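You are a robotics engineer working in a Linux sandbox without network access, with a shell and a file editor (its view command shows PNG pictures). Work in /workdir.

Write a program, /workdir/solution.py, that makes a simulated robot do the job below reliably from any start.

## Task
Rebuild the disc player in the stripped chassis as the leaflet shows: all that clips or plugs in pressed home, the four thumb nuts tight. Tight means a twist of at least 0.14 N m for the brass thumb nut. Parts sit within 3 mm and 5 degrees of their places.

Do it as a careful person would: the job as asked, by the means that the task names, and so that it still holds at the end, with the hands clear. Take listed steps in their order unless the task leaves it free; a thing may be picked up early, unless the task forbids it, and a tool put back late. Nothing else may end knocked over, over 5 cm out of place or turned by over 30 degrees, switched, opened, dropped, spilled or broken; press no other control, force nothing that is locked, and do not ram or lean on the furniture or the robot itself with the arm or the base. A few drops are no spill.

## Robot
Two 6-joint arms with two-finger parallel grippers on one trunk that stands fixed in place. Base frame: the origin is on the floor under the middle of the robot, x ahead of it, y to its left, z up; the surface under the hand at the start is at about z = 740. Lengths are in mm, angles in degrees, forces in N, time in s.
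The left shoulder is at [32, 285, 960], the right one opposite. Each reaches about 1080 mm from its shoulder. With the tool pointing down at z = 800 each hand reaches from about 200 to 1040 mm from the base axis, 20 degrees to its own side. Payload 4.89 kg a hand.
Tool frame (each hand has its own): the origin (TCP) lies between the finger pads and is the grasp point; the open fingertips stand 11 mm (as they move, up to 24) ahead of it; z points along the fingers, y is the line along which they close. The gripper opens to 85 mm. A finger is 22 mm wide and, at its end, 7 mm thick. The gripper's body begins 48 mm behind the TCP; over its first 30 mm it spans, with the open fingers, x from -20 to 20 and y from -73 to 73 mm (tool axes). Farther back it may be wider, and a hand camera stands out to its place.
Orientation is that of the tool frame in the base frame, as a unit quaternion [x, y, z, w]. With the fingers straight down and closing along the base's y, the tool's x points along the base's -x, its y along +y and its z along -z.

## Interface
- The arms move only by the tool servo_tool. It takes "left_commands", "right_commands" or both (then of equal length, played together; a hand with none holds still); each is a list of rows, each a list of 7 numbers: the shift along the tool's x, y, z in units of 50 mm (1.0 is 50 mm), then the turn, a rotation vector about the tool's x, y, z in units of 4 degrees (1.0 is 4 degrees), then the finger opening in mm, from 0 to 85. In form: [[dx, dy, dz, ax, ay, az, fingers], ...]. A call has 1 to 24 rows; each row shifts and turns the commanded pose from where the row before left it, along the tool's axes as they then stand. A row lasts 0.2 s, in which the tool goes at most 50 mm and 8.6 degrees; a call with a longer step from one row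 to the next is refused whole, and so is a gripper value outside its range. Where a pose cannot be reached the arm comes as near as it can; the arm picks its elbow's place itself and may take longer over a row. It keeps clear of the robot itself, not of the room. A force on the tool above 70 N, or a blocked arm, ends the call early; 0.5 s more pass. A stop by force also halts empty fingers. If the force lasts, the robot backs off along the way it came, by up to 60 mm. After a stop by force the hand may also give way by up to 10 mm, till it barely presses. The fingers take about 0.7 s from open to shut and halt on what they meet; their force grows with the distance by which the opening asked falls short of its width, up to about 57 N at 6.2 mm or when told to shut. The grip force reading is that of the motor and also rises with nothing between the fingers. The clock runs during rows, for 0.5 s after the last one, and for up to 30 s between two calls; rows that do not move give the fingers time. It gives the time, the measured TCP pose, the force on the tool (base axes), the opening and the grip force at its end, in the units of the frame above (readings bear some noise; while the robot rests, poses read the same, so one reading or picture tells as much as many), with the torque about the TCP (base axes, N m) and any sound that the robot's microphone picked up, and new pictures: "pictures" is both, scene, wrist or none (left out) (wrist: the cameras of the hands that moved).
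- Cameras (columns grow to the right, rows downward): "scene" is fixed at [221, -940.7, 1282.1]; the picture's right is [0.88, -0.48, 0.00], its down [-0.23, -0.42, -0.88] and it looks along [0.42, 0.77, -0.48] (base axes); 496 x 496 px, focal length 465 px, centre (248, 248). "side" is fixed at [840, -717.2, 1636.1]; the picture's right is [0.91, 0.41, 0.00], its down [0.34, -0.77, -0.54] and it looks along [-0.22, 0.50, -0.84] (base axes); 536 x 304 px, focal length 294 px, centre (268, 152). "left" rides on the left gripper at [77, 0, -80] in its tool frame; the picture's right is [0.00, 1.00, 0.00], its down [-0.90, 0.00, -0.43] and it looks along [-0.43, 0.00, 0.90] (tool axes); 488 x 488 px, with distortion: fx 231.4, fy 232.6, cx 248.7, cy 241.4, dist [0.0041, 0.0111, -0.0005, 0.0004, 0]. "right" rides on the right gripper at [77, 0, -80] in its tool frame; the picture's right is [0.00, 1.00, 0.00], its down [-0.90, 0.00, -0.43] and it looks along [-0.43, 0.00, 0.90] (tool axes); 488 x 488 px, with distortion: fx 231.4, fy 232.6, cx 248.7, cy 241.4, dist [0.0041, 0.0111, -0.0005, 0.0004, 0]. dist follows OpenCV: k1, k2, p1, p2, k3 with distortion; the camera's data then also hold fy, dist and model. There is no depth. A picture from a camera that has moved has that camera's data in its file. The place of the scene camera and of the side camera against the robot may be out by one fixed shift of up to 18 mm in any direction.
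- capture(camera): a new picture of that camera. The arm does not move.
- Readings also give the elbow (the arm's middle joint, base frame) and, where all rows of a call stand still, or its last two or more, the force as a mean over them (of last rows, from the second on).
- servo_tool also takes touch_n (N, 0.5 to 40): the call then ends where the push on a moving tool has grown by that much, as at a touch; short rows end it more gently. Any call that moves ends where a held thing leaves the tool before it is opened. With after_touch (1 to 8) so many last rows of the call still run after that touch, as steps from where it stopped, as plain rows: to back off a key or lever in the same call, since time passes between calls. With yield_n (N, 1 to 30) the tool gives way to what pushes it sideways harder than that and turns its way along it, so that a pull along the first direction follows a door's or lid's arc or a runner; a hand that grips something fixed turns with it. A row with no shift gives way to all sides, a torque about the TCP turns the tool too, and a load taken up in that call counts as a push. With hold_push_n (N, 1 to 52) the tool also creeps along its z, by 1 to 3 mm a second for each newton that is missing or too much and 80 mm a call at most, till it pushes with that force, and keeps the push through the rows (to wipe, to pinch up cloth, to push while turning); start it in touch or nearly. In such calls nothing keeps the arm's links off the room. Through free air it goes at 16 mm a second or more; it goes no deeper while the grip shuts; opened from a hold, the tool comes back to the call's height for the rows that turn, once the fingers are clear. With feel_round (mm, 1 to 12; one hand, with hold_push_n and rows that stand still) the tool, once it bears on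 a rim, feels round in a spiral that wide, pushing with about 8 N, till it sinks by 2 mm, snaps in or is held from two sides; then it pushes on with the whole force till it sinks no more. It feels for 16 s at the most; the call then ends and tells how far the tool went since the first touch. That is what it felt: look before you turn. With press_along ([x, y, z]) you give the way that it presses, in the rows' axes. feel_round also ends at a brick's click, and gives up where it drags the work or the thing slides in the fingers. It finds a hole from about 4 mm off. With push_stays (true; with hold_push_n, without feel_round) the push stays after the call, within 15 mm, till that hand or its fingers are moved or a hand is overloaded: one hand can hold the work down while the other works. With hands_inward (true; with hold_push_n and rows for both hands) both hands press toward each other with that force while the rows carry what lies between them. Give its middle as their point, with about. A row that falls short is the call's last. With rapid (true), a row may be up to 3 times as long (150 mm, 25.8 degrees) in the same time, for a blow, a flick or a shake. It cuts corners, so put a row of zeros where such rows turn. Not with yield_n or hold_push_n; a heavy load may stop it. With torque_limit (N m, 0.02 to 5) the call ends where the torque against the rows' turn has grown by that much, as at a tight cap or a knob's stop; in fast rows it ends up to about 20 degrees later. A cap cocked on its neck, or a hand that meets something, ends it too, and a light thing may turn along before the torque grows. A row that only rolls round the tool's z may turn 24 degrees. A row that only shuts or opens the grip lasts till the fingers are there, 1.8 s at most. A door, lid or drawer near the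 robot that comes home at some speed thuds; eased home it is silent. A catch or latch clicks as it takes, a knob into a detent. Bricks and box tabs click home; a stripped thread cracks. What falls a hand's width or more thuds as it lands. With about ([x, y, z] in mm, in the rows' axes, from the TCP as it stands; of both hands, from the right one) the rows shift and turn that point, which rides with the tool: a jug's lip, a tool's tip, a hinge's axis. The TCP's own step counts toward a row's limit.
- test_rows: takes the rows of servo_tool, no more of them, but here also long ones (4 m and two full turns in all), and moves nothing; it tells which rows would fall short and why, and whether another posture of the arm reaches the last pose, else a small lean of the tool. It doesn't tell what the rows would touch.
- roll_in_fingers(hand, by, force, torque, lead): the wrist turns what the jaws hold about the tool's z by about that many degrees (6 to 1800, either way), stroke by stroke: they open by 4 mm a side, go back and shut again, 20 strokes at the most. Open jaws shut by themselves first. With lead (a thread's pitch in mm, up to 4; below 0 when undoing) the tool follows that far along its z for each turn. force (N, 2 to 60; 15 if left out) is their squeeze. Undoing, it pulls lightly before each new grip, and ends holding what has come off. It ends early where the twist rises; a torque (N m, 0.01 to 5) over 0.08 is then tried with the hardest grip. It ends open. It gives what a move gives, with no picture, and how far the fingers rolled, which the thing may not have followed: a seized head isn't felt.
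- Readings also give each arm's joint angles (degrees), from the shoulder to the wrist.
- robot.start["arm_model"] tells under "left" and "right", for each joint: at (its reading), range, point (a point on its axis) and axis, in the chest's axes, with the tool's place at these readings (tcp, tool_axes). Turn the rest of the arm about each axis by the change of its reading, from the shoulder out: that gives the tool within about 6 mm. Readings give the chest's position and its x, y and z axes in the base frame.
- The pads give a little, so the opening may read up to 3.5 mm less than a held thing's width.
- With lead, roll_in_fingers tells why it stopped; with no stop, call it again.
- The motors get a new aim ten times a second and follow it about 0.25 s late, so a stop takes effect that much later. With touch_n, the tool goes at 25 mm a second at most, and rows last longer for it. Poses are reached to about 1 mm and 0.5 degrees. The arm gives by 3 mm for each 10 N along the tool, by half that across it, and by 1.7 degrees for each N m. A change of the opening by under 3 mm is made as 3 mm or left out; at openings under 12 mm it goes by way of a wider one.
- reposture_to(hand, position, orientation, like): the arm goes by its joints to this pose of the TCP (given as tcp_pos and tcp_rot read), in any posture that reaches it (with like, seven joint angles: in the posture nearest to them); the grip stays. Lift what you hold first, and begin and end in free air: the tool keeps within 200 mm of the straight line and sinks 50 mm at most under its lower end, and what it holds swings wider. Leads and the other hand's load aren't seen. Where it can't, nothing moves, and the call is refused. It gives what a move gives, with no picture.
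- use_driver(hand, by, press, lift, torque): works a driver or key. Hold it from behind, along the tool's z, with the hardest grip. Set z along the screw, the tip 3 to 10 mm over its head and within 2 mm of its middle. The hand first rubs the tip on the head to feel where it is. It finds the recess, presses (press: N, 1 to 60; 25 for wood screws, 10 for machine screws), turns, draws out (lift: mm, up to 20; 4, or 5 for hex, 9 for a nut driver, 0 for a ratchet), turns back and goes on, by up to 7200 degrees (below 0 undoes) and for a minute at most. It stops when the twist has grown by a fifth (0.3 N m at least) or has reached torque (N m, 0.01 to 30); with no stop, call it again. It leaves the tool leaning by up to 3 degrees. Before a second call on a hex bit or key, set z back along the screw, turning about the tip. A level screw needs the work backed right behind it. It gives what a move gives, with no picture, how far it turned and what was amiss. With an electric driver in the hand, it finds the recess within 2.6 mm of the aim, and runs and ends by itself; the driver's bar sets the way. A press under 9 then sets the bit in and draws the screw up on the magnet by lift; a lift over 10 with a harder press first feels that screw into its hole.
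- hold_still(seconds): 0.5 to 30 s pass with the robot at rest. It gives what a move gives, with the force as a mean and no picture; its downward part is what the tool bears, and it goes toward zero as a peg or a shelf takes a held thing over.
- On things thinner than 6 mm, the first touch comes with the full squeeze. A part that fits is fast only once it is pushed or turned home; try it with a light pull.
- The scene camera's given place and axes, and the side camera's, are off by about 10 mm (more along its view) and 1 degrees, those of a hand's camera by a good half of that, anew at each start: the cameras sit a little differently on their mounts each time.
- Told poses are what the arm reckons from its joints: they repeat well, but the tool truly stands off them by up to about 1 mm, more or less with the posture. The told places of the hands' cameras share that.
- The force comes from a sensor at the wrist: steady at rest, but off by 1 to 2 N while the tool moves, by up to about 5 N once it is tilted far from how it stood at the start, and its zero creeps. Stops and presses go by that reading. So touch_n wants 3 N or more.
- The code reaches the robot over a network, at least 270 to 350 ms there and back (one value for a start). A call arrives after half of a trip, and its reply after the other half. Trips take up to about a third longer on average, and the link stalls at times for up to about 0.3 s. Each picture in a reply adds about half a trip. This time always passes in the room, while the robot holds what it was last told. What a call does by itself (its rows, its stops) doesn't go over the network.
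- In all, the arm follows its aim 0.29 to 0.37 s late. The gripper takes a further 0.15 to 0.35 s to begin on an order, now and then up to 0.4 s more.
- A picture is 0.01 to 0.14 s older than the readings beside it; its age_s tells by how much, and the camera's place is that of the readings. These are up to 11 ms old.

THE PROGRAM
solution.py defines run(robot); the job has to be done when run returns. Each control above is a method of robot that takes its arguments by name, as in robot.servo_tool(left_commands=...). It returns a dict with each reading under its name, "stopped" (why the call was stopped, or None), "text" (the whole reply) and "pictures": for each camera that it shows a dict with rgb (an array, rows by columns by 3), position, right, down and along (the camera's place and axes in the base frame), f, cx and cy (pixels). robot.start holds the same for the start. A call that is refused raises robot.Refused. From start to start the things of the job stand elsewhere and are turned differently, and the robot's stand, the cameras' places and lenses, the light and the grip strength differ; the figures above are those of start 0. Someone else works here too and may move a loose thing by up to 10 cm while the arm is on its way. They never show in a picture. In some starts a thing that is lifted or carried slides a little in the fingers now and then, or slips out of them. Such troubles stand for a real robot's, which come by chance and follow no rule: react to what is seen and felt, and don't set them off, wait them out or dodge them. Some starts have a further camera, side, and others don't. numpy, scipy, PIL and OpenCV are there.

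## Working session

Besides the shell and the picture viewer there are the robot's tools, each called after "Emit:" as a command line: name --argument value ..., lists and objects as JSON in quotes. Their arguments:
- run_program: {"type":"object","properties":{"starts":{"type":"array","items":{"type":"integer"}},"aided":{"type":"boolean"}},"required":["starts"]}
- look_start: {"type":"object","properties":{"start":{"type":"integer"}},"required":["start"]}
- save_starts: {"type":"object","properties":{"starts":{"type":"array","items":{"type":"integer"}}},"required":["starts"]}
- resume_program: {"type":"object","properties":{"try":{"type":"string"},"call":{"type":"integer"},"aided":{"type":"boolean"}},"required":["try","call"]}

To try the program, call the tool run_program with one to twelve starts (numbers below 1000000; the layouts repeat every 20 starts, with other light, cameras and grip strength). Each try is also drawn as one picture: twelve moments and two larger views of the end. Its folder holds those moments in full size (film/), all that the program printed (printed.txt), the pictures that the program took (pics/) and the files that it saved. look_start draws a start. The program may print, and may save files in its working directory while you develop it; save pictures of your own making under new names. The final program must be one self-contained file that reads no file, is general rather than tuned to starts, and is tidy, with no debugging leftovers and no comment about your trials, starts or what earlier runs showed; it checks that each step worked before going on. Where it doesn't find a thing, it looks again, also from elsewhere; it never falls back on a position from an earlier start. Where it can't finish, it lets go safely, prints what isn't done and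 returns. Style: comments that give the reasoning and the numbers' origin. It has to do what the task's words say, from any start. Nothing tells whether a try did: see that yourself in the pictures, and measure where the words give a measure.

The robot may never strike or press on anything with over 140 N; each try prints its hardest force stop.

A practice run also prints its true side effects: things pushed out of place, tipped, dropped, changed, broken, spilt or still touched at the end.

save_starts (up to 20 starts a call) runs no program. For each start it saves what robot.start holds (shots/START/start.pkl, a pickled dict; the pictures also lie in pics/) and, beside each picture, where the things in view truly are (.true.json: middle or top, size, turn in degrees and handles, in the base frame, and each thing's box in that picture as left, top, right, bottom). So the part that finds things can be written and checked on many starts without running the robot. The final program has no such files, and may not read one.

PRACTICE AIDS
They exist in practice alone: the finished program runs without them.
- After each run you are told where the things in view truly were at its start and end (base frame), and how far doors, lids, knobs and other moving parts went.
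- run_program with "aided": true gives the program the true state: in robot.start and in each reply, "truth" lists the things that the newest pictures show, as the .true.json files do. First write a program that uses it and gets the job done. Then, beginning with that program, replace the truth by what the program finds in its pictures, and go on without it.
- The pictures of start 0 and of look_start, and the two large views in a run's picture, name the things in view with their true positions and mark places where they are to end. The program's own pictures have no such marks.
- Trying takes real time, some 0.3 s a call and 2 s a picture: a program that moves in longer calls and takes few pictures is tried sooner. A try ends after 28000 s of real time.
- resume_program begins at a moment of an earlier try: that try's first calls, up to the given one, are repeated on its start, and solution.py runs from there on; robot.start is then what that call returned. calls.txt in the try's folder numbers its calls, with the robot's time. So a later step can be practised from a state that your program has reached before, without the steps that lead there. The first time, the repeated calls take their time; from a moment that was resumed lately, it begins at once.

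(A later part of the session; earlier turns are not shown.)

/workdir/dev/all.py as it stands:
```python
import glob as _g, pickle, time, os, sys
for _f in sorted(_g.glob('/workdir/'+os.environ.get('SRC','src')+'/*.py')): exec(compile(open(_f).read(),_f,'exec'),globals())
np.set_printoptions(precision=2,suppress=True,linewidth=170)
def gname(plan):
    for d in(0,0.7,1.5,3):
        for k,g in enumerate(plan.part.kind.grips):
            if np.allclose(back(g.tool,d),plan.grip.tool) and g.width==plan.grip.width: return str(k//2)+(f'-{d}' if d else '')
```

```bash
cd /workdir && cat src/e_arm.py src/i_fitting.py
```

```text
# ---------------------------------------------------------------------------------------------
# One arm: its kinematics, its moves and its camera
# ---------------------------------------------------------------------------------------------

DOWN = pose(rotation=np.diag([-1.0, 1.0, -1.0]))  # fingers down, camera toward the robot


class Trouble(Exception):
    """A step did not work out; it may be tried again."""


class Lost(Trouble):
    """The part is not where it was thought to be."""


class Stuck(Exception):
    """A step did not work out, and trying it again would not help."""


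class Eye:
    """A hand camera: told is its pose on the tool as reported, mount the correction to that,
    cast the mat's hue in its pictures."""

    def __init__(self, told):
        self.told, self.mount, self.cast = told, np.eye(4), np.array([-0.2, 0.03])

    @property
    def on_tool(self):
        return self.told @ self.mount


class Arm:
    # Read off robot.start["arm_model"]: link lengths, and how far the upper arm, the forearm
    # and the wrist stand toward the robot's middle from the first joint's axis.
    UPPER, FORE, WRIST, TOOL = 425, 392, 100, 242
    INSETS = 138, 7, 134

    def __init__(self, robot, side):
        self.robot, self.side = robot, side
        self.sign = 1 if side == "left" else -1
        model = robot.start["arm_model"][side]
        self.root = np.add(robot.start["chest position"], model["point"][0])
        self.limits = np.delete(np.array(model["range"]), 2, axis=0) + (4, -4)  # the third is fixed
        self.snaps, self.bent = 0, False
        self.read(robot.start)
        self.aim, self.jaw = self.tool, min(self.opening, 85)
        self.eye = Eye(inverse(self.tool) @ told_place(robot.start["pictures"][side]))

    def read(self, reply):
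        self.reply = reply
        self.tool = pose(reply[self.side + "_tcp_pos"],
                         Rotation.from_quat(reply[self.side + "_tcp_rot"]).as_matrix())
        self.opening = reply[self.side + "_opening"]
        self.force = np.array(reply[self.side + "_contact_force"])
        self.listen(reply)

    def listen(self, reply):
        self.snaps += bool(re.search("^heard.*snap", reply["text"], re.MULTILINE))

    def joints(self, tool):
        """The six joint angles for a tool pose, elbow up, wrist behind; None if out of reach."""
        wrist = tool[:3, 3] - self.TOOL * tool[:3, 2] - self.root
        radius = np.hypot(*wrist[:2])
        if radius < self.INSETS[2] + 30:
            return None
        heading = np.arctan2(wrist[1], wrist[0]) + self.sign * np.arcsin(self.INSETS[2] / radius)
        ahead = np.array([np.cos(heading), np.sin(heading), 0])
        left = np.cross(Z, ahead)
        link = unit(np.cross(tool[:3, 2], left))
        x, z = (wrist - self.WRIST * link) @ np.array([ahead, Z]).T
        cosine = (x * x + z * z - self.UPPER ** 2 - self.FORE ** 2) / (2 * self.UPPER * self.FORE)
        if abs(cosine) > 0.985:  # a straight elbow cannot follow small moves
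            return None
        elbow = np.arccos(cosine)
        shoulder = (np.arctan2(x, z)
                    - np.arctan2(self.FORE * np.sin(elbow), self.UPPER + self.FORE * cosine))
        found = np.degrees([-self.sign * heading, shoulder, elbow,
                            shoulder + elbow + np.arctan2(link[2], link @ ahead),
                            np.arccos(-self.sign * tool[:3, 2] @ left),
                            -self.sign * np.arctan2(link @ tool[:3, 1], -link @ tool[:3, 0])])
        within = (found > self.limits[:, 0]) & (found < self.limits[:, 1])
        supple = 25 < found[4] < 155  # the wrist locks at 0 and 180
        return found if within.all() and supple else None

    def chain(self, joints):
        """The tool pose at these joint angles, and balls (x, y, z, radius) that cover the arm."""
        frame = pose(self.root) @ turn(Z, -self.sign * joints[0])
        upper = frame @ turn(Y, joints[1])
        fore = upper @ shift(0, 0, self.UPPER) @ turn(Y, joints[2])
        link = fore @ shift(0, -self.sign * self.INSETS[2], self.FORE) @ turn(Y, -joints[3])
        wrist = link @ shift(self.WRIST, 0, 0) @ turn(X, self.sign * (joints[4] - 90))
        tool = wrist @ shift(0, 0, -self.TOOL) @ turn(Z, self.sign * joints[5]) @ DOWN
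        a, b, c = -self.sign * np.array(self.INSETS)
        cap = (0, self.sign * 14, self.FORE)
        spans = [(upper, (0, a, 150), (0, a, self.UPPER), 62),
                 (fore, (0, b, 0), (0, b, self.FORE), 48),
                 (fore, (0, self.sign * 10, 0), (0, a, 0), 62),
                 (fore, cap - 70 * Z, cap, 50),
                 (fore, (0, 0, self.FORE), (0, c, self.FORE), 46),
                 (link, (-20, 0, 0), (self.WRIST, 0, 0), 46),
                 (wrist, (0, 0, 20), (0, 0, -60), 46)]
        return tool, np.vstack([np.c_[apply(place, np.linspace(start, end, 8)), np.full(8, radius)]
                                for place, start, end, radius in spans])

    def rows(self, poses, jaw, stride):
        """servo_tool's rows through these poses, each with the pose that it ends at. A row goes
        stride mm at most, and turns just under the 8.6 degrees allowed."""
        rows, last = [], self.aim
        for goal in poses:
            start, step = last, step_of(inverse(last) @ goal)
            count = max(1, int(np.ceil(np.divide(apart(last, goal), (stride, 8.3)).max())))
            for k in range(1, count + 1):
                here = start @ twist(step * k / count)
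                rows.append(([*(step_of(inverse(last) @ here) / (50, 50, 50, 4, 4, 4)), jaw], here))
                last = here
        return rows

    def move(self, poses, jaw=None, stride=48, rest=0, look=False, **options):
        """Moves through the poses and rests for some rows. Tells whether it got to the end."""
        self.jaw = self.jaw if jaw is None else float(np.clip(jaw, 0, 85))
        rows = self.rows(list(poses) + [poses[-1] if poses else self.aim] * rest, self.jaw, stride)
        while rows:
            now, rows = rows[:24], rows[24:]
            commands = {self.side + "_commands": [row for row, _ in now]}
            pictures = "wrist" if look and not rows else "none"
            self.read(self.robot.servo_tool(**commands, pictures=pictures, **options))
            self.aim = now[-1][1]
            if self.reply["stopped"] or re.search("out of reach|leant on", self.reply["text"]):
                self.aim = self.tool
                if "left the tool" in (self.reply["stopped"] or ""):
                    raise Lost("it slipped out of the fingers")
                return False
        distance, degrees = apart(self.aim, self.tool)
        pushing, free = "hold_push_n" in options, np.linalg.norm(self.force) < 6
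        if pushing or (free and (self.bent or distance > 3 or degrees > 1.5)):
            self.aim = self.tool  # the robot has shifted its own aim
        self.bent = pushing or (self.bent and not free)
        return True

    def settle(self, goal, within, yaw=None):
        """Nudges the tool toward a pose, and if a tolerance is given, its yaw as well. The joints
        move in steps worth about 1 mm, so a nudge may do nothing or too much."""
        for _ in range(4):
            miss = goal[:3, 3] - self.tool[:3, 3]
            degrees = step_of(goal @ inverse(self.tool))[5] if yaw else 0
            if (np.abs(miss) < within).all() and abs(degrees) <= (yaw or 0):
                break
            turned = turn(Z, 0.6 * degrees) @ self.aim
            self.move([pose(self.aim[:3, 3] + 0.6 * miss, turned[:3, :3])])

    def lower(self, distance, force=5, **options):
        """Goes straight down, at 10 mm a second, till it touches. Tells whether it did."""
        return not self.move([moved(self.aim, -distance * Z)], stride=2, touch_n=force, **options)

    def push(self, force, **options):
        """Presses straight down, however the tool leans. Under load the arm bends sideways, by
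        1 mm for each 7 N, so it first gives way to what is left of that from the last push."""
        aside = self.force * (1, 1, 0) / 7 * (self.bent and "feel_round" not in options)
        self.move([moved(self.aim, aside)], rest=3, hold_push_n=force,
                  press_along=list(-self.aim[2, :3]), **options)

    def roll(self, degrees, torque, lead):
        """Screws on what the fingers hold, and leaves them open. Tells whether the twist rose to
        the torque, and how far they rolled."""
        self.read(self.robot.roll_in_fingers(hand=self.side, by=degrees, torque=torque, lead=lead))
        self.aim, self.jaw = self.tool, self.opening
        text = self.reply["text"]
        return "rose to the torque" in text, abs(float(re.search(r"rolled: (\S+)", text)[1]))

    def view(self):
        """The picture that came with the last move, or a new one."""
        reply = self.reply
        if self.side not in (reply.get("pictures") or {}):
            reply = self.robot.capture(camera=self.side)
            self.listen(reply)
        return View(reply["pictures"][self.side], self.eye, self.opening)
# ---------------------------------------------------------------------------------------------
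# Putting parts in
# ---------------------------------------------------------------------------------------------

TIGHT = 0.2  # N m: the task's 0.14 and a margin for the wrist sensor's noise
PITCH = 0.8  # the studs are M5


class Fitting(Handling):
    def carrier(self, step):
        return next((part for part in self.room.parts if part.kind.name == step.carrier), None)

    def seat(self, step):
        carrier = self.carrier(step)
        return (carrier.place if carrier else self.room.chassis) @ pose(step.seat)

    def see_seat(self, step, views, others):
        """Corrects the poses of the chassis and of the part's carrier by views of the seat."""
        room, carrier = self.room, self.carrier(step)
        things = [each for each in others if each[0] not in (GROUND, CHASSIS)]
        for shifts, turns, reach in (((1, 1, 0.3), 0.2, 8), ((5, 5, 0.3), 1, 24)):
            freedom = leeway(LEVEL, shifts, (0.02, 0.02, turns))
            place, worth = fit(CHASSIS, room.chassis, views, freedom, things, reach)
            if worth > 0.3:
                break
        else:
            raise Trouble("the chassis is not where it was")
        room.move_chassis(place)
        if carrier:
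            solid, freedom = carrier.kind.solid, leeway(LEVEL, (0.5, 0.5, 0.3), (0.02, 0.02, 0.15))
            things = [each for each in others if each[0] not in (GROUND, solid)]
            carrier.place, _ = fit(solid, carrier.place, views, freedom, things, 6)

    def blind(self, plan):
        """Whether the hand's own view of the seat would mislead: from over the panel it shows
        only the far wall, and from a leaning tool it is too flat to tell distances."""
        return plan.part.kind.solid is PANEL or angle(plan.arm.tool[:3, 2], -Z) > 30

    def line_up(self, step, plan):
        """Brings a held part just over its seat or holder. Returns the tool's pose for having the
        part right in it."""
        arm, kind, goal = plan.arm, plan.part.kind, plan.goal
        view = self.bring_over(plan, goal.place, kind.entry + 14)
        if goal.kind == "seat":
            if not self.blind(plan):
                held = kind.solid, view.tool @ plan.hold
                self.see_seat(step, [view], self.room.things(but=[plan.part]) + [held])
            goal.place = kind.nearest(self.seat(step), goal.place)
        seated = kind.nearest(goal.place, arm.tool @ plan.hold) @ inverse(plan.hold)
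        over = moved(seated, Z * (kind.entry + 2.5))
        arm.move([over], stride=5, touch_n=6)
        arm.settle(over, (0.4, 0.4, 1.5))
        return seated

    def find_wall(self, arm, seat, hold):
        """The panel has 0.6 mm to spare at either end, and pivots in the fingers if one lands on
        a side wall. So one end is dipped between the walls (44 mm high, their ribs 30) and slid
        along until it meets its own; then the other end follows. Returns the seat as felt."""
        end, along = shift(0, PANEL.size[1] / 2, 0), seat[:3, 1]
        tipped = seat @ shift(0, 0, 37) @ end @ turn(X, -2.5) @ inverse(end) @ inverse(hold)
        inside = moved(tipped, -5 * along)
        arm.move([moved(inside, 11 * Z), inside], stride=3, touch_n=5)
        if arm.move([moved(tipped, 6 * along)], stride=0.7, touch_n=4):
            raise Trouble("the side wall was not felt")
        seat = moved(seat, along * (along @ (arm.tool - tipped)[:3, 3]))
        arm.move([seat @ shift(0, 0.2, 37) @ inverse(hold)], stride=2)
        arm.settle(seat @ shift(0, -0.6, 36) @ inverse(hold), (0.4, 0.4, 2), yaw=0.12)
        return seat @ shift(0, -0.6, 0)

    def sink(self, arm, seated, entry, rest, end, force):
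        """Lowers a held part toward end over its seat. Where it sticks it gets a push, and then
        feels round for the way in. Tells whether it got down to about rest over its seat, or so
        near that a slide in the fingers may be the cause: feeling on would drag the chassis."""
        mark, idle, near = np.inf, 0, rest + np.clip(entry / 2 - rest, 2, 6)
        for action in itertools.islice(itertools.cycle("lpf"), 15):
            if action == "l":
                arm.lower(arm.tool[2, 3] - seated[2, 3] - end)
            elif action == "p" or not idle:
                arm.push(force)
            else:
                arm.push(force, feel_round=3)
            height = arm.tool[2, 3] - seated[2, 3]
            mark, idle = (height, 0) if height < mark - 2 else (mark, idle + 1)
            if height < rest + 2 or (height < near and idle) or idle > 5:
                break
        return height < near

    def insert(self, step, plan):
        """Takes the held part down to its clips, its thread or its seat. Returns the tool's pose
        with the part right home."""
        arm, kind, short = plan.arm, plan.part.kind, plan.grip.short
        force = 20 if kind.solid is FUSE else 10  # it would roll off its clips if only laid on them
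        for _ in range(2):
            seated = self.line_up(step, plan)
            # Fingers that cannot follow stop at the same height however deep they hold the part.
            deeper = max(0, (seated @ plan.hold @ plan.grip.tool - seated)[2, 3])
            rest = max(short and short + deeper, kind.catch * (plan.goal.kind == "seat"))
            if kind.solid is PANEL:  # once well between its ribs, it is safe to let go
                seat = self.find_wall(arm, seated @ plan.hold, plan.hold)
                seated, rest = seat @ inverse(plan.hold), 5
            if self.sink(arm, seated, kind.entry, rest, short - 2 if short else -4, force):
                # Feeling round may have dragged the loose chassis along.
                drag = (arm.tool - seated)[:3, 3] * (1, 1, 0)
                if plan.goal.kind == "seat" and np.linalg.norm(drag) > 2.5:
                    self.room.move_chassis(moved(self.room.chassis, drag))
                    return moved(seated, drag)
                return seated
            rise = seated[2, 3] + kind.entry + 14 - arm.tool[2, 3]
            arm.move([moved(arm.aim, rise * Z)], stride=8)
        raise Trouble("it does not go in")

    def press(self, arm, forces, lowest):
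        """Raises the push step by step until a clip snaps: the jolt that follows is about twice
        the push. Gives up where the tool sinks below lowest, as when the fingers slide."""
        snaps = arm.snaps
        for force in forces:
            arm.push(force)
            if arm.snaps > snaps or arm.tool[2, 3] < lowest or arm.reply["stopped"]:
                break

    def press_top(self, arm, part, forces):
        """Presses on a part with the tips of the shut fingers, then draws back to look."""
        things = self.room.things(but=[part])
        tools = [part.place @ grip.tool for grip in grips(*part.kind.top, 0)]
        tool = min(tools, key=lambda each: (self.strain(arm, each) + apart(each, arm.aim)[1] / 90
                                            - gap(each, 0, things, 2)))
        over = moved(tool, Z * (part.kind.catch + 7))
        self.travel(arm, moved(over, 12 * Z), 0)
        arm.move([over], stride=5, touch_n=5)
        arm.settle(over, (0.8, 0.8, 2))
        if not arm.lower(part.kind.catch + 10):
            raise Lost("it is not felt at its seat")
        self.press(arm, forces, tool[2, 3] - 2)
        arm.move([moved(arm.aim, (10 + 0.45 * arm.force[2]) * Z)])  # the arm first unbends
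        arm.move([moved(arm.aim, 20 * Z)], 50, rest=1, look=True)

    def see_seated(self, step, plan, up):
        """How far over its seat the camera now shows a part, which may be as much as up."""
        part, solid = plan.part, plan.part.kind.solid
        edge_on = self.blind(plan) or solid is DISPLAY
        views = self.overview(plan.arm, part.place) if edge_on else [plan.arm.view()]
        with contextlib.suppress(Trouble):
            self.see_seat(step, views, self.room.things())
            part.place = part.kind.nearest(self.seat(step), part.place)
        lean, others = min(2, 60 / solid.extent), self.room.things(but=[part])[1:]
        freedom = leeway(upright_at(solid, part.place), (0.5, 0.5, 1.5), [lean] * 3)
        place, worth = max((fit(solid, moved(part.place, height * Z), views, freedom, others, 8)
                            for height in np.arange(0, up + 1, 3.0)), key=second)
        # The display and the switch are thin enough to slip down beside their guides.
        for aside in (-6 * X, 6 * X) if solid in (DISPLAY, SWITCH) else ():
            freedom = leeway(pose(solid.centre), (0.7, 0.7, 0.3), (0.3, 4, 1))
            beside, worth_beside = fit(solid, part.place @ pose(aside), views, freedom, others)
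            if worth_beside > worth + 0.03:
                part.place = beside
                raise Lost("it stands beside its seat")
        if worth < 0.18:  # a black part against the dark notch still gets 0.25
            raise Lost("it does not show at its seat")
        return (apply(place, solid.centre) - apply(part.place, solid.centre))[2]

    def screw_on(self, plan, seated):
        """Runs a nut down its stud, some six turns. It is tight when a further try at the full
        twist hardly turns it."""
        arm = plan.arm
        arm.roll(450, TIGHT, PITCH)
        plan.hold = None
        for _ in range(7):
            # Once the thread has taken, the fingers stay at one height and let the nut sink
            # between them. They creep as they roll, so they are set back each time.
            upright = swing(arm.tool[:3, 2], -Z) @ arm.tool
            level = pose(seated[:3, 3] + plan.grip.short * Z, upright[:3, :3])
            if arm.opening < plan.grip.width:
                arm.move([], plan.grip.width + 9, rest=2)
            arm.move([level], stride=2, touch_n=5)
            arm.settle(level, (0.8, 0.8, 0.7))
            tight, degrees = arm.roll(900, TIGHT, PITCH / 100)  # with no lead, no stop is told
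            if degrees < 15:
                break
        arm.move([back(arm.aim, 30)], stride=10, look=True)
        return tight

    def put_in(self, step, plan):
        """Seats the held part, and presses or screws it home. What clips in is home when it has
        been heard to snap; the rest when it shows at the height of its seat."""
        arm, part, kind = plan.arm, plan.part, plan.part.kind
        short, snaps = plan.grip.short, arm.snaps
        seated = self.insert(step, plan)
        part.place = seated @ plan.hold
        if kind.solid is NUT:
            tight = self.screw_on(plan, seated)
            part.home = self.see_seated(step, plan, kind.catch) < 2.5 and tight
            if not part.home:
                raise Stuck("it did not come tight on its seat")
            return
        if not short and arm.snaps == snaps:
            # Over about 40 N the fingers slide; what merely drops in gets one light push.
            self.press(arm, range(10, 35, 6) if kind.catch else [10], seated[2, 3] - 1.5)
        self.let_go(plan)
        # Push fits take up to 45 N; what was pressed in the grip goes on from where that ended.
        forces = range(8 if short else 28, 53, 4) if kind.catch else [10, 20]
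        for presses_left in range(5 if kind.top else 0, -1, -1):
            highest = max(kind.catch or 6, short)
            height = 0 if arm.snaps > snaps else self.see_seated(step, plan, highest)
            part.home = arm.snaps > snaps if kind.catch else height < 2.5
            if part.home:
                return
            if presses_left:
                self.press_top(arm, part, forces)
        part.place = moved(part.place, height * Z)
        raise Trouble("it did not go home")
```

```bash
cd /workdir && cat dev/t_fell.py dev/t_re.py dev/ck.py dev/patch.py dev/x_job.py dev/t_cases.py dev/t_surv.py dev/t_plan.py dev/sub.py dev/head.txt
```

```text
# python3 dev/t_fell.py WHAT RUN... : search again in the four views after each DROP, then plan
exec(open('/workdir/dev/t_re.py').read())
import re
def pics_after(run,job,line):
    m=re.search(r'@ (\S+)',line);tcp=apply(job.room.frame,eval(m[1]));side={'l':'left','r':'right'}[line.split()[2]];n=int(line.split()[0])
    fs=sorted(_g.glob(f'/workdir/runs/{run}/pics/*_{side}.json'),key=lambda f:int(os.path.basename(f).split('_')[0]));N=[int(os.path.basename(f).split('_')[0]) for f in fs]
    arm=job.arms[1 if side=='left' else -1]
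    d=[np.linalg.norm((told_place(json.load(open(f)))@inverse(arm.eye.told))[:3,3]-tcp)+1e3*(k<n and 'RESUME None' in open(f'/workdir/runs/{run}/log.txt').readline()) for f,k in zip(fs,N)];i=int(np.argmin(d));return N[i:i+4]
if __name__=='__main__':
  for run in A[1:]:
    L=open(f'/workdir/runs/{run}/log.txt').read().split('\n')
    for i,l in enumerate(L):
        if l.startswith('DROP '+A[0]):
            _,ck,_,k=next(x for x in L[i::-1] if x.startswith('CHECKPOINT')).split()[:4];job=job_ck(run,ck);k=int(k)
            nums=pics_after(run,job,next(x for x in L[i+3:] if 'j85' in x));x,y,_=eval(l.split()[-1]);p=job.room.parts[k];p.place=None;t=time.time()
            job.find([p],run_views(job,run,nums),((x-130,y-130),(x+130,y+130)),True);print(run,nums,show(job,p),f'{time.time()-t:.0f}s',end=' ');t=time.time()
            plan=job.choose(STEPS[k],());print(plan and (plan.arm.side,gname(plan),plan.goal.kind,round(plan.cost,1)),f'{time.time()-t:.0f}s',flush=True)
exec(open('/workdir/dev/ck.py').read())
def show(job,p): return p.place is not None and (apply(inverse(job.room.frame)@p.place,p.kind.solid.centre).round(1),(inverse(job.room.frame)@p.place)[:3,2].round(2),(inverse(job.room.frame)@p.place)[:3,0].round(2))
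_s=search
def search(kind,count,lists,views,things):
    r=_s(kind,count,lists,views,things)
    if r: print('   scores',[float(round(examine(kind,p,views,things)[0],2)) for p in r],end=' ')
    return r
def again(run,ck,k,calls,area,fallen=True,hint=False):
    job=job_ck(run,ck);p=job.room.parts[k];p.place=None;V=run_views(job,run,calls);t=time.time()
    if len(area)==2 and np.isscalar(area[0]): x,y=area;area=((x-130,y-130),(x+130,y+130))
    job.find([p],V,area,fallen,[job.seat(STEPS[k])] if hint else ());print(run,len(V),p.kind.name,show(job,p),f'{time.time()-t:.0f}s')
import sys;A=sys.argv[1:];sys.argv=sys.argv[:1]
exec(open('/workdir/dev/t_plan.py').read())
def job_ck(run,n):
    k=int(run.split('start')[1]);job=job_of(20+k%20);st=pickle.load(open(f'/workdir/runs/{run}/ck{n}.pkl','rb'));R=job.room
    R.frame,R.chassis,R.leaflet=st['frame'],st['chassis'],st['leaflet']
    for p,(a,b) in zip(R.parts,st['parts']): p.place,p.home=a,b
    for s,a in job.arms.items(): vars(a.eye).update(st['arms'][s]['eye']);a.root=st['arms'][s]['root'];a.aim=st['arms'][s]['aim']
    return job
import json
def run_views(job,run,calls,side=None):
    out=[]
    for f in sorted(_g.glob(f'/workdir/runs/{run}/pics/*.png')):
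        n,s=os.path.basename(f)[:-4].split('_')[:2]
        if int(n) in calls and s in('left','right') and side in(None,s):
            p=json.load(open(f[:-3]+'json'));p['rgb']=cv2.imread(f)[...,::-1].copy();v=View(p,job.arms[1 if s=='left' else -1].eye,85);v.n=int(n);out.append(v)
    return out
# practice only: lets the display / panel go early on its way to the seat, several times
_tr=Job.travel;COUNT={};RNG=[None];TIMES=int(open('/workdir/dev/times.txt').read().split()[0]);SEED=int(open('/workdir/dev/times.txt').read().split()[1])
def travel(self,arm,goal,jaw=None,load=None,but=(),look=False):
    RNG[0]=RNG[0] or np.random.default_rng(int(self.robot.start['t'])+SEED)
    if load and COUNT.get(id(but[0]),0)<TIMES and self.plan_in_hand.goal.kind=='seat':
        way=self.room.route(arm,arm.aim,goal,min(arm.opening,85),self.room.things(but),load);rows=way and arm.rows(way[:-1],0,30)
        if rows and len(rows)>2:
            COUNT[id(but[0])]=COUNT.get(id(but[0]),0)+1;rows=[r for r,_ in rows[:RNG[0].integers(3,min(len(rows),10)+1)]]
            for r in rows[-2:]: r[6]=min(85,arm.opening+12)
            arm.read(self.robot.servo_tool(**{arm.side+'_commands':rows},pictures='none'))
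            arm.aim=arm.tool;log('DROP',but[0].kind.name,r1(apply(inverse(self.room.frame),arm.tool[:3,3])))
            arm.move([],min(85,arm.opening+10),rest=3);arm.move([],0,rest=1);raise Lost('dropped on purpose')
    return _tr(self,arm,goal,jaw,load,but,look)
Job.travel=travel
wrap_after(Job,'look_round',lambda j,r,ps,*a:log('TRUTH',[r1(apply(inverse(j.room.frame),t['centre'])) for t in j.robot.last if t['name']==TN[ps[0].kind.name] and 'centre' in t]))
# the whole job with logging; RESUME = (checkpoint path, first step) to go on from a checkpoint
exec(open('/workdir/dev/harness.py').read())
import builtins
def print(*a,file=None,**k):
    builtins.print(*a,file=LOG,flush=True)
TN={'front panel':'black front panel','drive':'black disc drive','decoder board':'green decoder board','mains board':'brown mains board','display':'blue display board','clamp bridge':'grey clamp bridge','cooler':'finned cooler','switch':'mains switch block','tuner':'tuner module','thumb nut':'brass thumb nut','damper':'blue rubber damper','fuse':'white ceramic fuse'}
def true_at(job,part):
    c=apply(part.place,part.kind.solid.centre);ts=[t for t in job.robot.last if t['name']==TN[part.kind.name] and 'centre' in t]
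    if not ts: return ''
    t=min(ts,key=lambda t:np.linalg.norm(np.array(t['centre'])-c));return 'truth-belief '+r1(np.array(t['centre'])-c)
def wrap_after(cls,name,after):
    f=getattr(cls,name)
    def g(self,*a,**k):
        r=f(self,*a,**k);after(self,r,*a,**k);return r
    setattr(cls,name,g)
def where(job,part): return r1(apply(inverse(job.room.frame)@part.place,part.kind.solid.centre))+' z'+r1((inverse(job.room.frame)@part.place)[:3,2])+(' x'+r1((inverse(job.room.frame)@part.place)[:3,0]) if part.kind.solid in(PANEL,DISPLAY) else '')
wrap_after(Job,'choose',lambda j,p,s,*a:log('PLAN',s.name,p and f'{p.cost:.1f} {p.arm.side} open {p.opening} grip {gname(p)} -> {p.goal.kind} from {where(j,p.part)}'))
wrap_after(Job,'close_look',lambda j,r,p:log('   seen',r,where(j,p.part),true_at(j,p.part)))
def rel(arm,tool,t=''): log('     off seat',t,r1(arm.tool[:3,3]-tool[:3,3]),r1(step_of(arm.tool@inverse(tool))[3:]))
wrap_after(Job,'line_up',lambda j,r,s,p:rel(p.arm,r,'hover'))
wrap_after(Job,'sink',lambda j,r,arm,seated,*a:rel(arm,seated,f'sunk {r}'))
wrap_after(Job,'see_seated',lambda j,r,step,plan,*a:log(f'   seated {r:.1f}',true_at(j,plan.part)))
wrap_after(Job,'survey',lambda j,r:(log('frame',r1(j.room.frame[:3,3])),parts(j)))
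wrap_after(Job,'look_round',lambda j,r,ps,*a:log('   look_round',[p.place is not None and where(j,p) for p in ps if not p.home]))
_co=Job.carry_out
def co(self,step):
    k=next(i for i,s in enumerate(STEPS) if s is step);save(self,f'step {k} {step.name}');SHOW[0]=1;_co(self,step)
Job.carry_out=co
def find_resume(robot):
    t=robot.start['t']
    if t<1: return None
    for f in sorted(_g.glob('/workdir/runs/*/log.txt'),reverse=True):
        d=os.path.dirname(f)
        if not os.path.exists(d+'/calls.txt'): continue
        T={int(l.split()[0]):float(l.split()[1]) for l in open(d+'/calls.txt') if l[:1].isdigit()}
        for m in re.finditer(r'CHECKPOINT (\d+) step (\d+)',open(f).read()):
            if abs(T.get(int(m[1]),-9)-t)<0.16 and os.path.exists(f'{d}/ck{m[1]}.pkl'):
                st=pickle.load(open(f'{d}/ck{m[1]}.pkl','rb'))
                if np.linalg.norm(st['arms'][1]['aim'][:3,3]-robot.start['left_tcp_pos'])+np.linalg.norm(st['arms'][-1]['aim'][:3,3]-robot.start['right_tcp_pos'])<8:
                    return f'{d}/ck{m[1]}.pkl',int(m[2]),int(m[2])+int(open('/workdir/dev/resume.txt').read())
    raise SystemExit('no checkpoint')
REL={'mains switch block':[(92.5,138,791)],'brown mains board':[(8,138,785)],'green decoder board':[(15,-128,785)],'white ceramic fuse':[(-32,138,782)],'tuner module':[(23,-159,790)],'finned cooler':[(-26,-126,786)],'black disc drive':[(8,8,791)],'grey clamp bridge':[(8,8,806)],'blue display board':[(-74,-116,781)],'black front panel':[(-91,0,786)],'brass thumb nut':[(*s,788) for s in STUDS],'blue rubber damper':[(*s,769) for s in STUDS]}
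def verdict(job):
    if not job.robot.last: return
    T=[]
    for c in ('scene','left','right'): T+=job.robot.capture(camera=c).get('truth') or []
    ch=next((t for t in T if 'chassis' in t['name']),None)
    if not ch: return
    yaw=next((v for k,v in ch.items() if 'yaw' in k or 'turn' in k),-90)+90;F=inverse(shift(*ch['centre'][:2],0)@turn(Z,yaw));out={}
    for t in T:
        if t['name'] in REL and 'centre' in t:
            e=min((apply(F,t['centre'])-r for r in REL[t['name']]),key=np.linalg.norm)
            if np.linalg.norm(e)>1.6: out[t['name']]=r1(e)
    log('TRUE',out,'unseen',[n for n in REL if not any(t['name']==n for t in T)])
def run(robot):
    RESUME=find_resume(robot);log('RESUME',RESUME)
    if RESUME: job=load(Job,robot,RESUME[0])
    else: px=Proxy(robot);job=px.job=Job(px)
    try:
        if RESUME:
            for step in STEPS[RESUME[1]:RESUME[2]]: job.carry_out(step)
        else: job.work()
    except Exception: log('GAVE UP',traceback.format_exc())
    save(job,'end');job.leave();verdict(job)
    left=[p.kind.name for p in job.room.parts if not p.home];log('RESULT',left);builtins.print('left',len(left),left[:1])
wrap_after(Job,'plan_shove',lambda j,r,p:log('   DRAG',r and r1((r.goal.place-r.start)[:3,3])))
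wrap_after(Job,'find_wall',lambda j,r,arm,seat,hold:log('   wall felt',r1(r[:3,3]-seat[:3,3]),'F',r1(arm.force)))
if os.path.exists('/workdir/dev/patch.py'): exec(open('/workdir/dev/patch.py').read())
wrap_after(Job,'look_along',lambda j,r,ps,*a:log('   look_along',[p.place is not None and where(j,p) for p in ps if not p.home]))
wrap_after(Job,'withdraw',lambda j,r,arm:log('   withdrew',arm.side))
# true and phantom searches on recorded look_round views; usage: t_cases.py OUT true|phantom k...
exec(open('/workdir/dev/ck.py').read())
CASES=pickle.load(open('/workdir/data/cases.pkl','rb'));_s=search;LAST=[]
def search(*a):
    r=_s(*a);LAST[:]=sorted(r,key=first,reverse=True);return r
def setup(c):
    job=job_ck(c['run'],c['ck']);R=job.room;V=run_views(job,c['run'],c['pics']);x,y=c['at']
    p=min((p for p in R.parts if p.kind.name==c['name'] and not p.home),key=lambda p:np.linalg.norm(apply(inverse(R.frame)@p.place,p.kind.solid.centre)-c['frm']))
    return job,p,V,((x-130,y-130),(x+130,y+130))
def mid(job,p): return apply(inverse(job.room.frame)@p.place,p.kind.solid.centre)
if __name__=='__main__' and A:
  out=[];TP=pickle.load(open('/workdir/data/case_true.pkl','rb')) if A[1]!='true' else None
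  for k in map(int,A[2:]):
    c=CASES[k];job,p,V,area=setup(c);t=time.time()
    if A[1]=='true':
        p.place=None;job.find([p],V,area,True)
        print(k,c['name'],p.place is not None and f"{LAST[0][0]:.2f} off {np.linalg.norm(mid(job,p)-c['true']):.0f}",f'{time.time()-t:.0f}s',end='; ',flush=True)
        if p.place is not None: out.append((k,c['name'],p.place))
    else:
        p.place=TP[k];line=''
        for name in KINDS:
            if all(q.home for q in job.room.parts if q.kind.name==name): continue
            q=Part(KINDS[name]);job.find([q],V,area,True)
            if q.place is not None: line+=f' {name[:5]} {LAST[0][0]:.2f}';out.append((k,name,q.place))
        print(k,line,f'{time.time()-t:.0f}s',flush=True)
  pickle.dump(out,open(A[0],'wb'))
# replays the survey's searches on a run's pictures; compares with the poses that the run had after its survey
exec(open('/workdir/dev/ck.py').read())
_s=search;SC=[]
def search(kind,*a):
    r=_s(kind,*a);SC.extend((round(s,2),kind.name[:5]) for s,_ in r);return r
for run in A:
    n0=int(re.search(r'CHECKPOINT (\d+)',open(f'/workdir/runs/{run}/log.txt').read())[1]);job=job_ck(run,n0);R=job.room;old=[p.place for p in R.parts];SC.clear()
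    for p in R.parts: p.place=None
    over=[];swept={};t=time.time()
    for s,h in((1,'left'),(-1,'right')):
        V=run_views(job,run,range(1,48),h);over+=V[:5];swept[s]=[]
        for v in V[5:14]:
            swept[s].append(v);c=apply(inverse(R.frame),v.camera[:3,3])
            if c[0]<-170 and len(swept[s])>3: break
    swept[0]=over+[v for s in(1,-1) for v in swept[s] if apply(inverse(R.frame),v.camera[:3,3])@(1,-s/2,0)>-130]
    for side in (0,1,-1): job.find([p for p in R.parts if p.kind.side==side],swept[side],AREAS[side])
    bad=[]
    for p in R.parts:
        if p.place is None: bad.append('MISS '+p.kind.name);continue
        d=min(p.kind.apart(p.place,o) for q,o in zip(R.parts,old) if q.kind is p.kind and o is not None)
        if d[0]>3 or d[1]>15: bad.append(f'{p.kind.name} {np.round(d)} at {apply(inverse(R.frame),p.place[:3,3]).round()}')
    print(run,len(swept[1]),len(swept[-1]),f'{time.time()-t:.0f}s',[(float(a),b) for a,b in sorted(SC)[:2]],bad,flush=True)
exec(open('/workdir/dev/rec.py').read())
class Fake: pass
def job_of(n):
    D=pickle.load(open(f'/workdir/data/s{n}.pkl','rb'));c=pickle.load(open(f'/workdir/data/cal{n}.pkl','rb'));r=Fake();r.start=dict(D['start']);r.start['text']=''
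    fake=dict(position=[0,0,0],right=[1,0,0],down=[0,1,0],along=[0,0,1]);r.start['pictures']=dict(left=fake,right=fake)
    job=Job(r);R=job.room;R.frame=R.chassis=c['frame']
    for name,s,p in pickle.load(open(f'/workdir/data/det{n}.pkl','rb')):
        f=KINDS[name].settled(p,R.frame[2,3]);next(q for q in R.parts if q.kind.name==name and q.place is None).place=p if f is None else f
    lf=pickle.load(open('/workdir/data/leaf.pkl','rb'));R.leaflet=lf.get(n,R.leaflet)
    R.parts[17].place=R.frame@shift(157,40,0)
    return job
def dry(job,plan):
    R=job.room;arm=plan.arm;K=plan.part.kind;tool=plan.start@plan.grip.tool;hold=inverse(plan.grip.tool);msg=''
    park=shift(400,arm.sign*330,1000)@DOWN;things=R.things();at=park;n=0
    for options in ([(-60, 0, -55), (0, 55, -50), (0, -55, -50), (-30, 0, -70), (0, 0, -80)],[(0, 0, -30), (0, 0, -40)]):
        for o in options:
            spot=tool@shift(*o)
            if R.free(arm,spot,85,things,5) and R.route(arm,at,spot,85,things): at=spot;n+=1;break
    if n<2: msg+=f'!look{n}'
    over=moved(plan.goal.place,Z*(K.entry+6 if plan.goal.kind!='mat' else plan.grip.short+15))@plan.grip.tool
    if not R.route(arm,moved(tool,20*Z),over,plan.grip.width,R.things([plan.part]),(K.solid,hold)): msg+='!carry'
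    plan.part.place=plan.goal.place
    if not R.route(arm,back(moved(plan.goal.place@plan.grip.tool,plan.grip.short*Z),30),park,plan.grip.width+5,R.things()): msg+='!leave'
    return msg
def why(job,part,goals):
    from collections import Counter
    R=job.room;K=part.kind;things=R.things([part]);names={id(v):k for k,v in globals().items() if isinstance(v,Solid)}
    def blk(arm,tool,w,sl):
        if tool[2,2]>=STEEPEST: return None
        if arm.joints(tool) is None or arm.joints(back(tool,45)) is None: return 'reach'
        if not R.reaches(arm,tool) or not R.reaches(arm,back(tool,30)): return 'arm'
        g=[(min(gap(t,o,[th],4) for t,o in ([(moved(tool,1.7*Z),w),(moved(tool,1.7*Z),min(85,w+2*sl))] if th[0] is GROUND else [(back(tool,d),min(85,w+2*sl)) for d in(0,12,30)]))-(th[0] is GROUND),names[id(th[0])]) for th in things];m=min(g)
        return 'ok' if m[0]>=0 else f'{m[1]}{m[0]:.0f}'
    for k,g in enumerate(K.grips):
        if k%2: continue
        a=Counter(blk(arm,s@gg.tool,g.width,2.5) for arm in [job.arms[1 if (inverse(R.frame)@part.place)[1,3]>0 else -1]] for gg in K.grips[k:k+2] for s in (K.spun(part.place,15) if K.spin is not None else [part.place]));a.pop(None,0)
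        b=Counter(blk(arm,moved(o.place@gg.tool,g.short*Z),g.width,2) for arm in [job.arms[1 if (inverse(R.frame)@part.place)[1,3]>0 else -1]] for gg in K.grips[k:k+2] for o in goals if g.seats or o.kind!='seat');b.pop(None,0)
        if a: print('    grip',k//2,dict(a.most_common(5)),'ok' in a,'->',dict(b.most_common(4)))
if __name__=='__main__':
  for n in map(int,sys.argv[1:]):
    job=job_of(n);line='';t0=time.time()
    for step in STEPS:
        chain=[]
        for _ in range(4):
            plan=job.choose(step,())
            if not plan:
                p=next(p for p in job.room.parts if p.kind.name==step.name and not p.home);L=inverse(job.room.frame)@p.place
                if os.environ.get('W'): print('  ',step.name);why(job,p,[Goal(g,0,'seat') for g in p.kind.spun(job.seat(step),30)]+job.resting_places(p))
                chain.append(f'NONE{apply(L,p.kind.solid.centre).round().astype(int).tolist()}z{L[:3,2].round(1).tolist()}'.replace(' ',''));p.place=job.seat(step);p.home=True;break
            chain.append(f'{plan.arm.side[0]}{gname(plan)}{plan.goal.kind[0]}{plan.cost:.1f}'+dry(job,plan))
            if plan.goal.kind=='seat': plan.part.home=True;break
        if len(chain)>1 or not plan or plan.cost>3 or '!' in chain[0]: line+=f' {step.name.split()[-1][:4] if "board" not in step.name else step.name[:4]}:'+'>'.join(chain)
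    print(n-20,f'{time.time()-t0:.0f}s',line,flush=True)
def sub(f,a,b):
    f='/workdir/src/'+[x for x in __import__('os').listdir('/workdir/src') if x.startswith(f+'_')][0]
    s=open(f).read(); assert s.count(a)==1,(f,a,s.count(a)); open(f,'w').write(s.replace(a,b))
def between(f,a,z,b):
    f='/workdir/src/'+[x for x in __import__('os').listdir('/workdir/src') if x.startswith(f+'_')][0]
    s=open(f).read(); assert s.count(a)==1,(f,a,s.count(a)); i=s.index(a); j=s.index(z,i+1) if z else len(s); open(f,'w').write(s[:i]+b+s[j:])
"""Rebuilds the disc player in its stripped chassis, in the order of the leaflet.

The hand cameras are first corrected by their own fingers and by the chassis. Every part is
modelled as a few boxes and cylinders, and is found by fitting that model's edges and colours to
pictures from several places. For each step a grip is planned that suits both the way the part
lies and its seat; a part that lies badly is first turned over on the mat. The part is measured
again from near by, in the fingers, and at its seat; it goes in by feel, and is pressed till it
snaps or screwed till it is tight. What has been moved or dropped is looked for and taken anew.
"""
```

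```bash
cd /workdir && ls runs | tail -16 && grep -n "DROP\|look_round\|PLAN\|TRUTH\|RESULT\|GAVE" runs/040*/log.txt | cut -c1-220 | head -30; cat dev/harness.py
```

```text
038_start123
038_start124
038_start125
039_start126
039_start127
039_start128
039_start129
039_start130
039_start131
039_start132
039_start133
039_start134
039_start135
039_start136
039_start137
040_start115
3:PLAN display 1.6 right open 21.4 grip 0 -> seat from [148.7,-372.4,18.2] z[-0.0,0.0,1.0] x[1.0,-0.0,0.0]
17:DROP display [149.3,-372.0,129.3]
24:   look_round ['[148.8,-372.3,18.2] z[-0.0,-0.0,1.0] x[1.0,-0.0,0.0]']
25:TRUTH ['[149.1,-372.1,18.5]']
26:PLAN display 2.0 right open 21.4 grip 0 -> seat from [148.8,-372.3,18.2] z[-0.0,-0.0,1.0] x[1.0,-0.0,0.0]
39:DROP display [139.5,-354.6,127.1]
46:   look_round ['[133.7,-374.1,4.5] z[1.0,0.0,0.0] x[-0.0,0.0,1.0]']
47:TRUTH ['[134.1,-373.1,12.5]']
49:PLAN display 157.4 right open 0 grip None -> drag from [133.7,-374.1,4.5] z[1.0,0.0,0.0] x[-0.0,0.0,1.0]
63:   look_round ['[121.4,-373.2,24.1] z[0.9,0.1,-0.4] x[0.4,0.0,0.9]']
64:TRUTH ['[125.1,-372.1,10.5]']
66:PLAN display 161.9 right open 0 grip None -> drag from [121.4,-373.2,24.1] z[0.9,0.1,-0.4] x[0.4,0.0,0.9]
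78:   look_round ['[124.6,-372.3,10.6] z[-0.9,-0.1,-0.4] x[-0.4,-0.0,0.9]']
79:TRUTH ['[125.1,-372.1,10.5]']
81:PLAN display 161.4 right open 0 grip None -> drag from [124.6,-372.3,10.6] z[-0.9,-0.1,-0.4] x[-0.4,-0.0,0.9]
93:   look_round ['[124.0,-373.6,5.6] z[1.0,0.0,-0.0] x[0.0,0.0,1.0]']
94:TRUTH ['[124.1,-373.1,5.5]']
96:PLAN display 160.9 right open 0 grip None -> drag from [124.0,-373.6,5.6] z[1.0,0.0,-0.0] x[0.0,0.0,1.0]
109:   look_round ['[123.0,-375.6,5.8] z[1.0,0.0,-0.0] x[0.0,-0.0,1.0]']
110:TRUTH ['[123.1,-375.1,5.5]']
112:PLAN display 161.8 right open 0 grip None -> drag from [123.0,-375.6,5.8] z[1.0,0.0,-0.0] x[0.0,-0.0,1.0]
125:   look_round ['[122.0,-376.6,5.7] z[1.0,0.0,-0.0] x[0.0,-0.0,1.0]']
126:TRUTH ['[122.1,-376.1,5.5]']
128:PLAN display 162.9 right open 0 grip None -> drag from [122.0,-376.6,5.7] z[1.0,0.0,-0.0] x[0.0,-0.0,1.0]
141:   look_round ['[121.2,-377.7,5.2] z[1.0,0.0,-0.0] x[0.0,-0.0,1.0]']
142:TRUTH ['[121.1,-377.1,5.5]']
144:PLAN display 163.8 right open 0 grip None -> drag from [121.2,-377.7,5.2] z[1.0,0.0,-0.0] x[0.0,-0.0,1.0]
157:   look_round ['[120.3,-379.0,5.5] z[1.0,0.0,-0.0] x[0.0,-0.0,1.0]']
158:TRUTH ['[121.1,-379.1,5.5]']
160:PLAN display 164.8 right open 0 grip None -> drag from [120.3,-379.0,5.5] z[1.0,0.0,-0.0] x[0.0,-0.0,1.0]
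# development only: logs calls and fits, saves checkpoints
exec(open('/workdir/dev/all.py').read())
import re,traceback,copy
VERBOSE=[0];LOG=open('log.txt','w');T0=time.time();NAMES={id(v):k for k,v in list(globals().items()) if isinstance(v,Solid)}
def log(*a): print(*a,file=LOG,flush=True)
def r1(x,n=1): return str(np.round(np.asarray(x,float),n).tolist()).replace(' ','')
class Proxy:
    def __init__(s,robot,n=0): s.r=robot;s.n=n;s.start=robot.start;s.Refused=robot.Refused;s.job=None;s.truth={};s.last=[];s.jaw=0
    def __getattr__(s,name):
        f=getattr(s.r,name)
        def g(**k):
            s.n+=1
            try: r=f(**k)
            except Exception as e: log(s.n,name,'REFUSED',e);raise
            s.last=r.get('truth') or s.last
            h=k.get('hand') or ('left' if 'left_commands' in k else 'right' if 'right_commands' in k else None)
            if h and (VERBOSE[0] or r['stopped'] or 'heard' in r['text'] or len(k)>2 or name!='servo_tool' or 'reach' in r['text'] or abs(k[h+'_commands'][-1][6]-s.jaw)>1):
                s.jaw=k[h+'_commands'][-1][6] if name=='servo_tool' else -9
                rows=k.get(h+'_commands');o={a:b for a,b in k.items() if a not in(h+'_commands','pictures','hand','press_along')}
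                txt=' | '.join(l for l in r['text'].split('\n') if not re.match(r'(t|left[_ ][\w \']*|right[_ ][\w \']*|chest \w+|picture.*|truth|stops so far|hardest press[^:]*):',l) and l.strip())
                F=s.job.room.frame if s.job else np.eye(4)
                log(f"  {s.n} t{r['t']:.0f} {h[0]}",name if not rows else f'{len(rows)}r j{rows[-1][6]:.0f}',o or '','@',r1(apply(inverse(F),r[h+'_tcp_pos'])),'F',r1(r[h+'_contact_force']),'M',r1(r[h+'_moment'],2),'o',r[h+'_opening'],r[h+'_finger_force'],re.sub(r'stopped in row (\d+) \(\w+ hand\):',r'r\1',txt)[:500].replace('the force on the tool changed by as much as was asked; the commanded pose now lies on the row\'s line, as far along as the tool got','TOUCH'))
            return r
        return g
_fit=fit;SHOW=[0];NPIC=[0]
def fit(solid,place,views,freedom,things=(),reach=12):
    p,w=_fit(solid,place,views,freedom,things,reach)
    if SHOW[0]:
        NPIC[0]+=1;c=pose(solid.centre)
        log(f'    fit#{NPIC[0]}',NAMES.get(id(solid)),len(views),'v d',r1(apply(p,solid.centre)-apply(place,solid.centre),2),r1(step_of(p@inverse(place))[3:]),f'w {w:.2f}')
        pickle.dump((NAMES.get(id(solid)),place,p,freedom,[(NAMES.get(id(a)),b) for a,b in things],[dict(vars(v),smooth=None,cache=None,eye=vars(v.eye).copy(),rgb=cv2.imencode('.png',v.rgb)[1]) for v in views]),open(f'fit{NPIC[0]}.pkl','wb'))
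    return p,w
def quiet(f):
    def g(*a,**k):
        old=SHOW[0];SHOW[0]=0
        try: return f(*a,**k)
        finally: SHOW[0]=old
    return g
search=quiet(search);find_chassis=quiet(find_chassis);find_leaflet=quiet(find_leaflet)
def save(job,tag):
    n=job.robot.n
    st=dict(n=n,frame=job.room.frame,chassis=job.room.chassis,leaflet=job.room.leaflet,parts=[(p.place,p.home) for p in job.room.parts],active=job.active and job.active.sign,
      arms={s:dict(eye=vars(a.eye).copy(),aim=a.aim,jaw=a.jaw,root=a.root,limits=a.limits) for s,a in job.arms.items()},model=job.robot.start['arm_model'],extra={k:v for k,v in vars(job).items() if k not in('robot','room','arms','active')} and None)
    pickle.dump(st,open(f'ck{n}.pkl','wb'));log('CHECKPOINT',n,tag,f'real {time.time()-T0:.0f} cpu {time.process_time():.0f}')
def load(cls,robot,path):
    st=pickle.load(open(path,'rb'));px=Proxy(robot,st['n']);px.start=dict(robot.start);px.start['arm_model']=st['model']
    fake=dict(position=[0,0,0],right=[1,0,0],down=[0,1,0],along=[0,0,1]);px.start['pictures']=dict(left=fake,right=fake)
    job=cls(px);px.job=job;job.room.frame=st['frame'];job.room.chassis=st.get('chassis',st['frame']);job.room.leaflet=st['leaflet'];job.active=job.arms.get(st['active'])
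    for p,(a,b) in zip(job.room.parts,st['parts']): p.place,p.home=a,b
    for s,a in job.arms.items():
        d=st['arms'][s];vars(a.eye).update(d['eye']);a.aim=d['aim'] if apart(d['aim'],a.tool)[0]<3 else a.tool;a.jaw=d['jaw']
    return job
def parts(job):
    for p in job.room.parts: log('   ',p.kind.name,p.place is not None and (r1(apply(inverse(job.room.frame)@p.place,p.kind.solid.centre)),'tilt',round(angle(p.place[:3,2],Z))),p.home)
def traced(cls,name,check=False):
    f=getattr(cls,name)
    def g(self,*a,**k):
        if check: save(self,name+' '+' '.join(str(getattr(getattr(x,'kind',x),'name',x))[:40] for x in a[:1]))
        else: log('>',name,*[getattr(getattr(x,'kind',x),'name','') for x in a])
        try: return f(self,*a,**k)
        except Trouble as e:
            if not hasattr(e,'told'): log('! TROUBLE',name,e);e.told=1
            raise
    setattr(cls,name,g)
```

```bash
cd /workdir && timeout 560 python3 dev/t_fell.py display 039_start127 2>&1 | tail
```

```text
   scores [0.8] 039_start127 [632, 633, 634, 635] (array([ 201.8, -403.1,    4.9]), array([ 0.93,  0.37, -0.  ]), array([ 0.01, -0.01,  1.  ])) 11s ('right', None, 'shove', np.float64(1.1)) 1s
```

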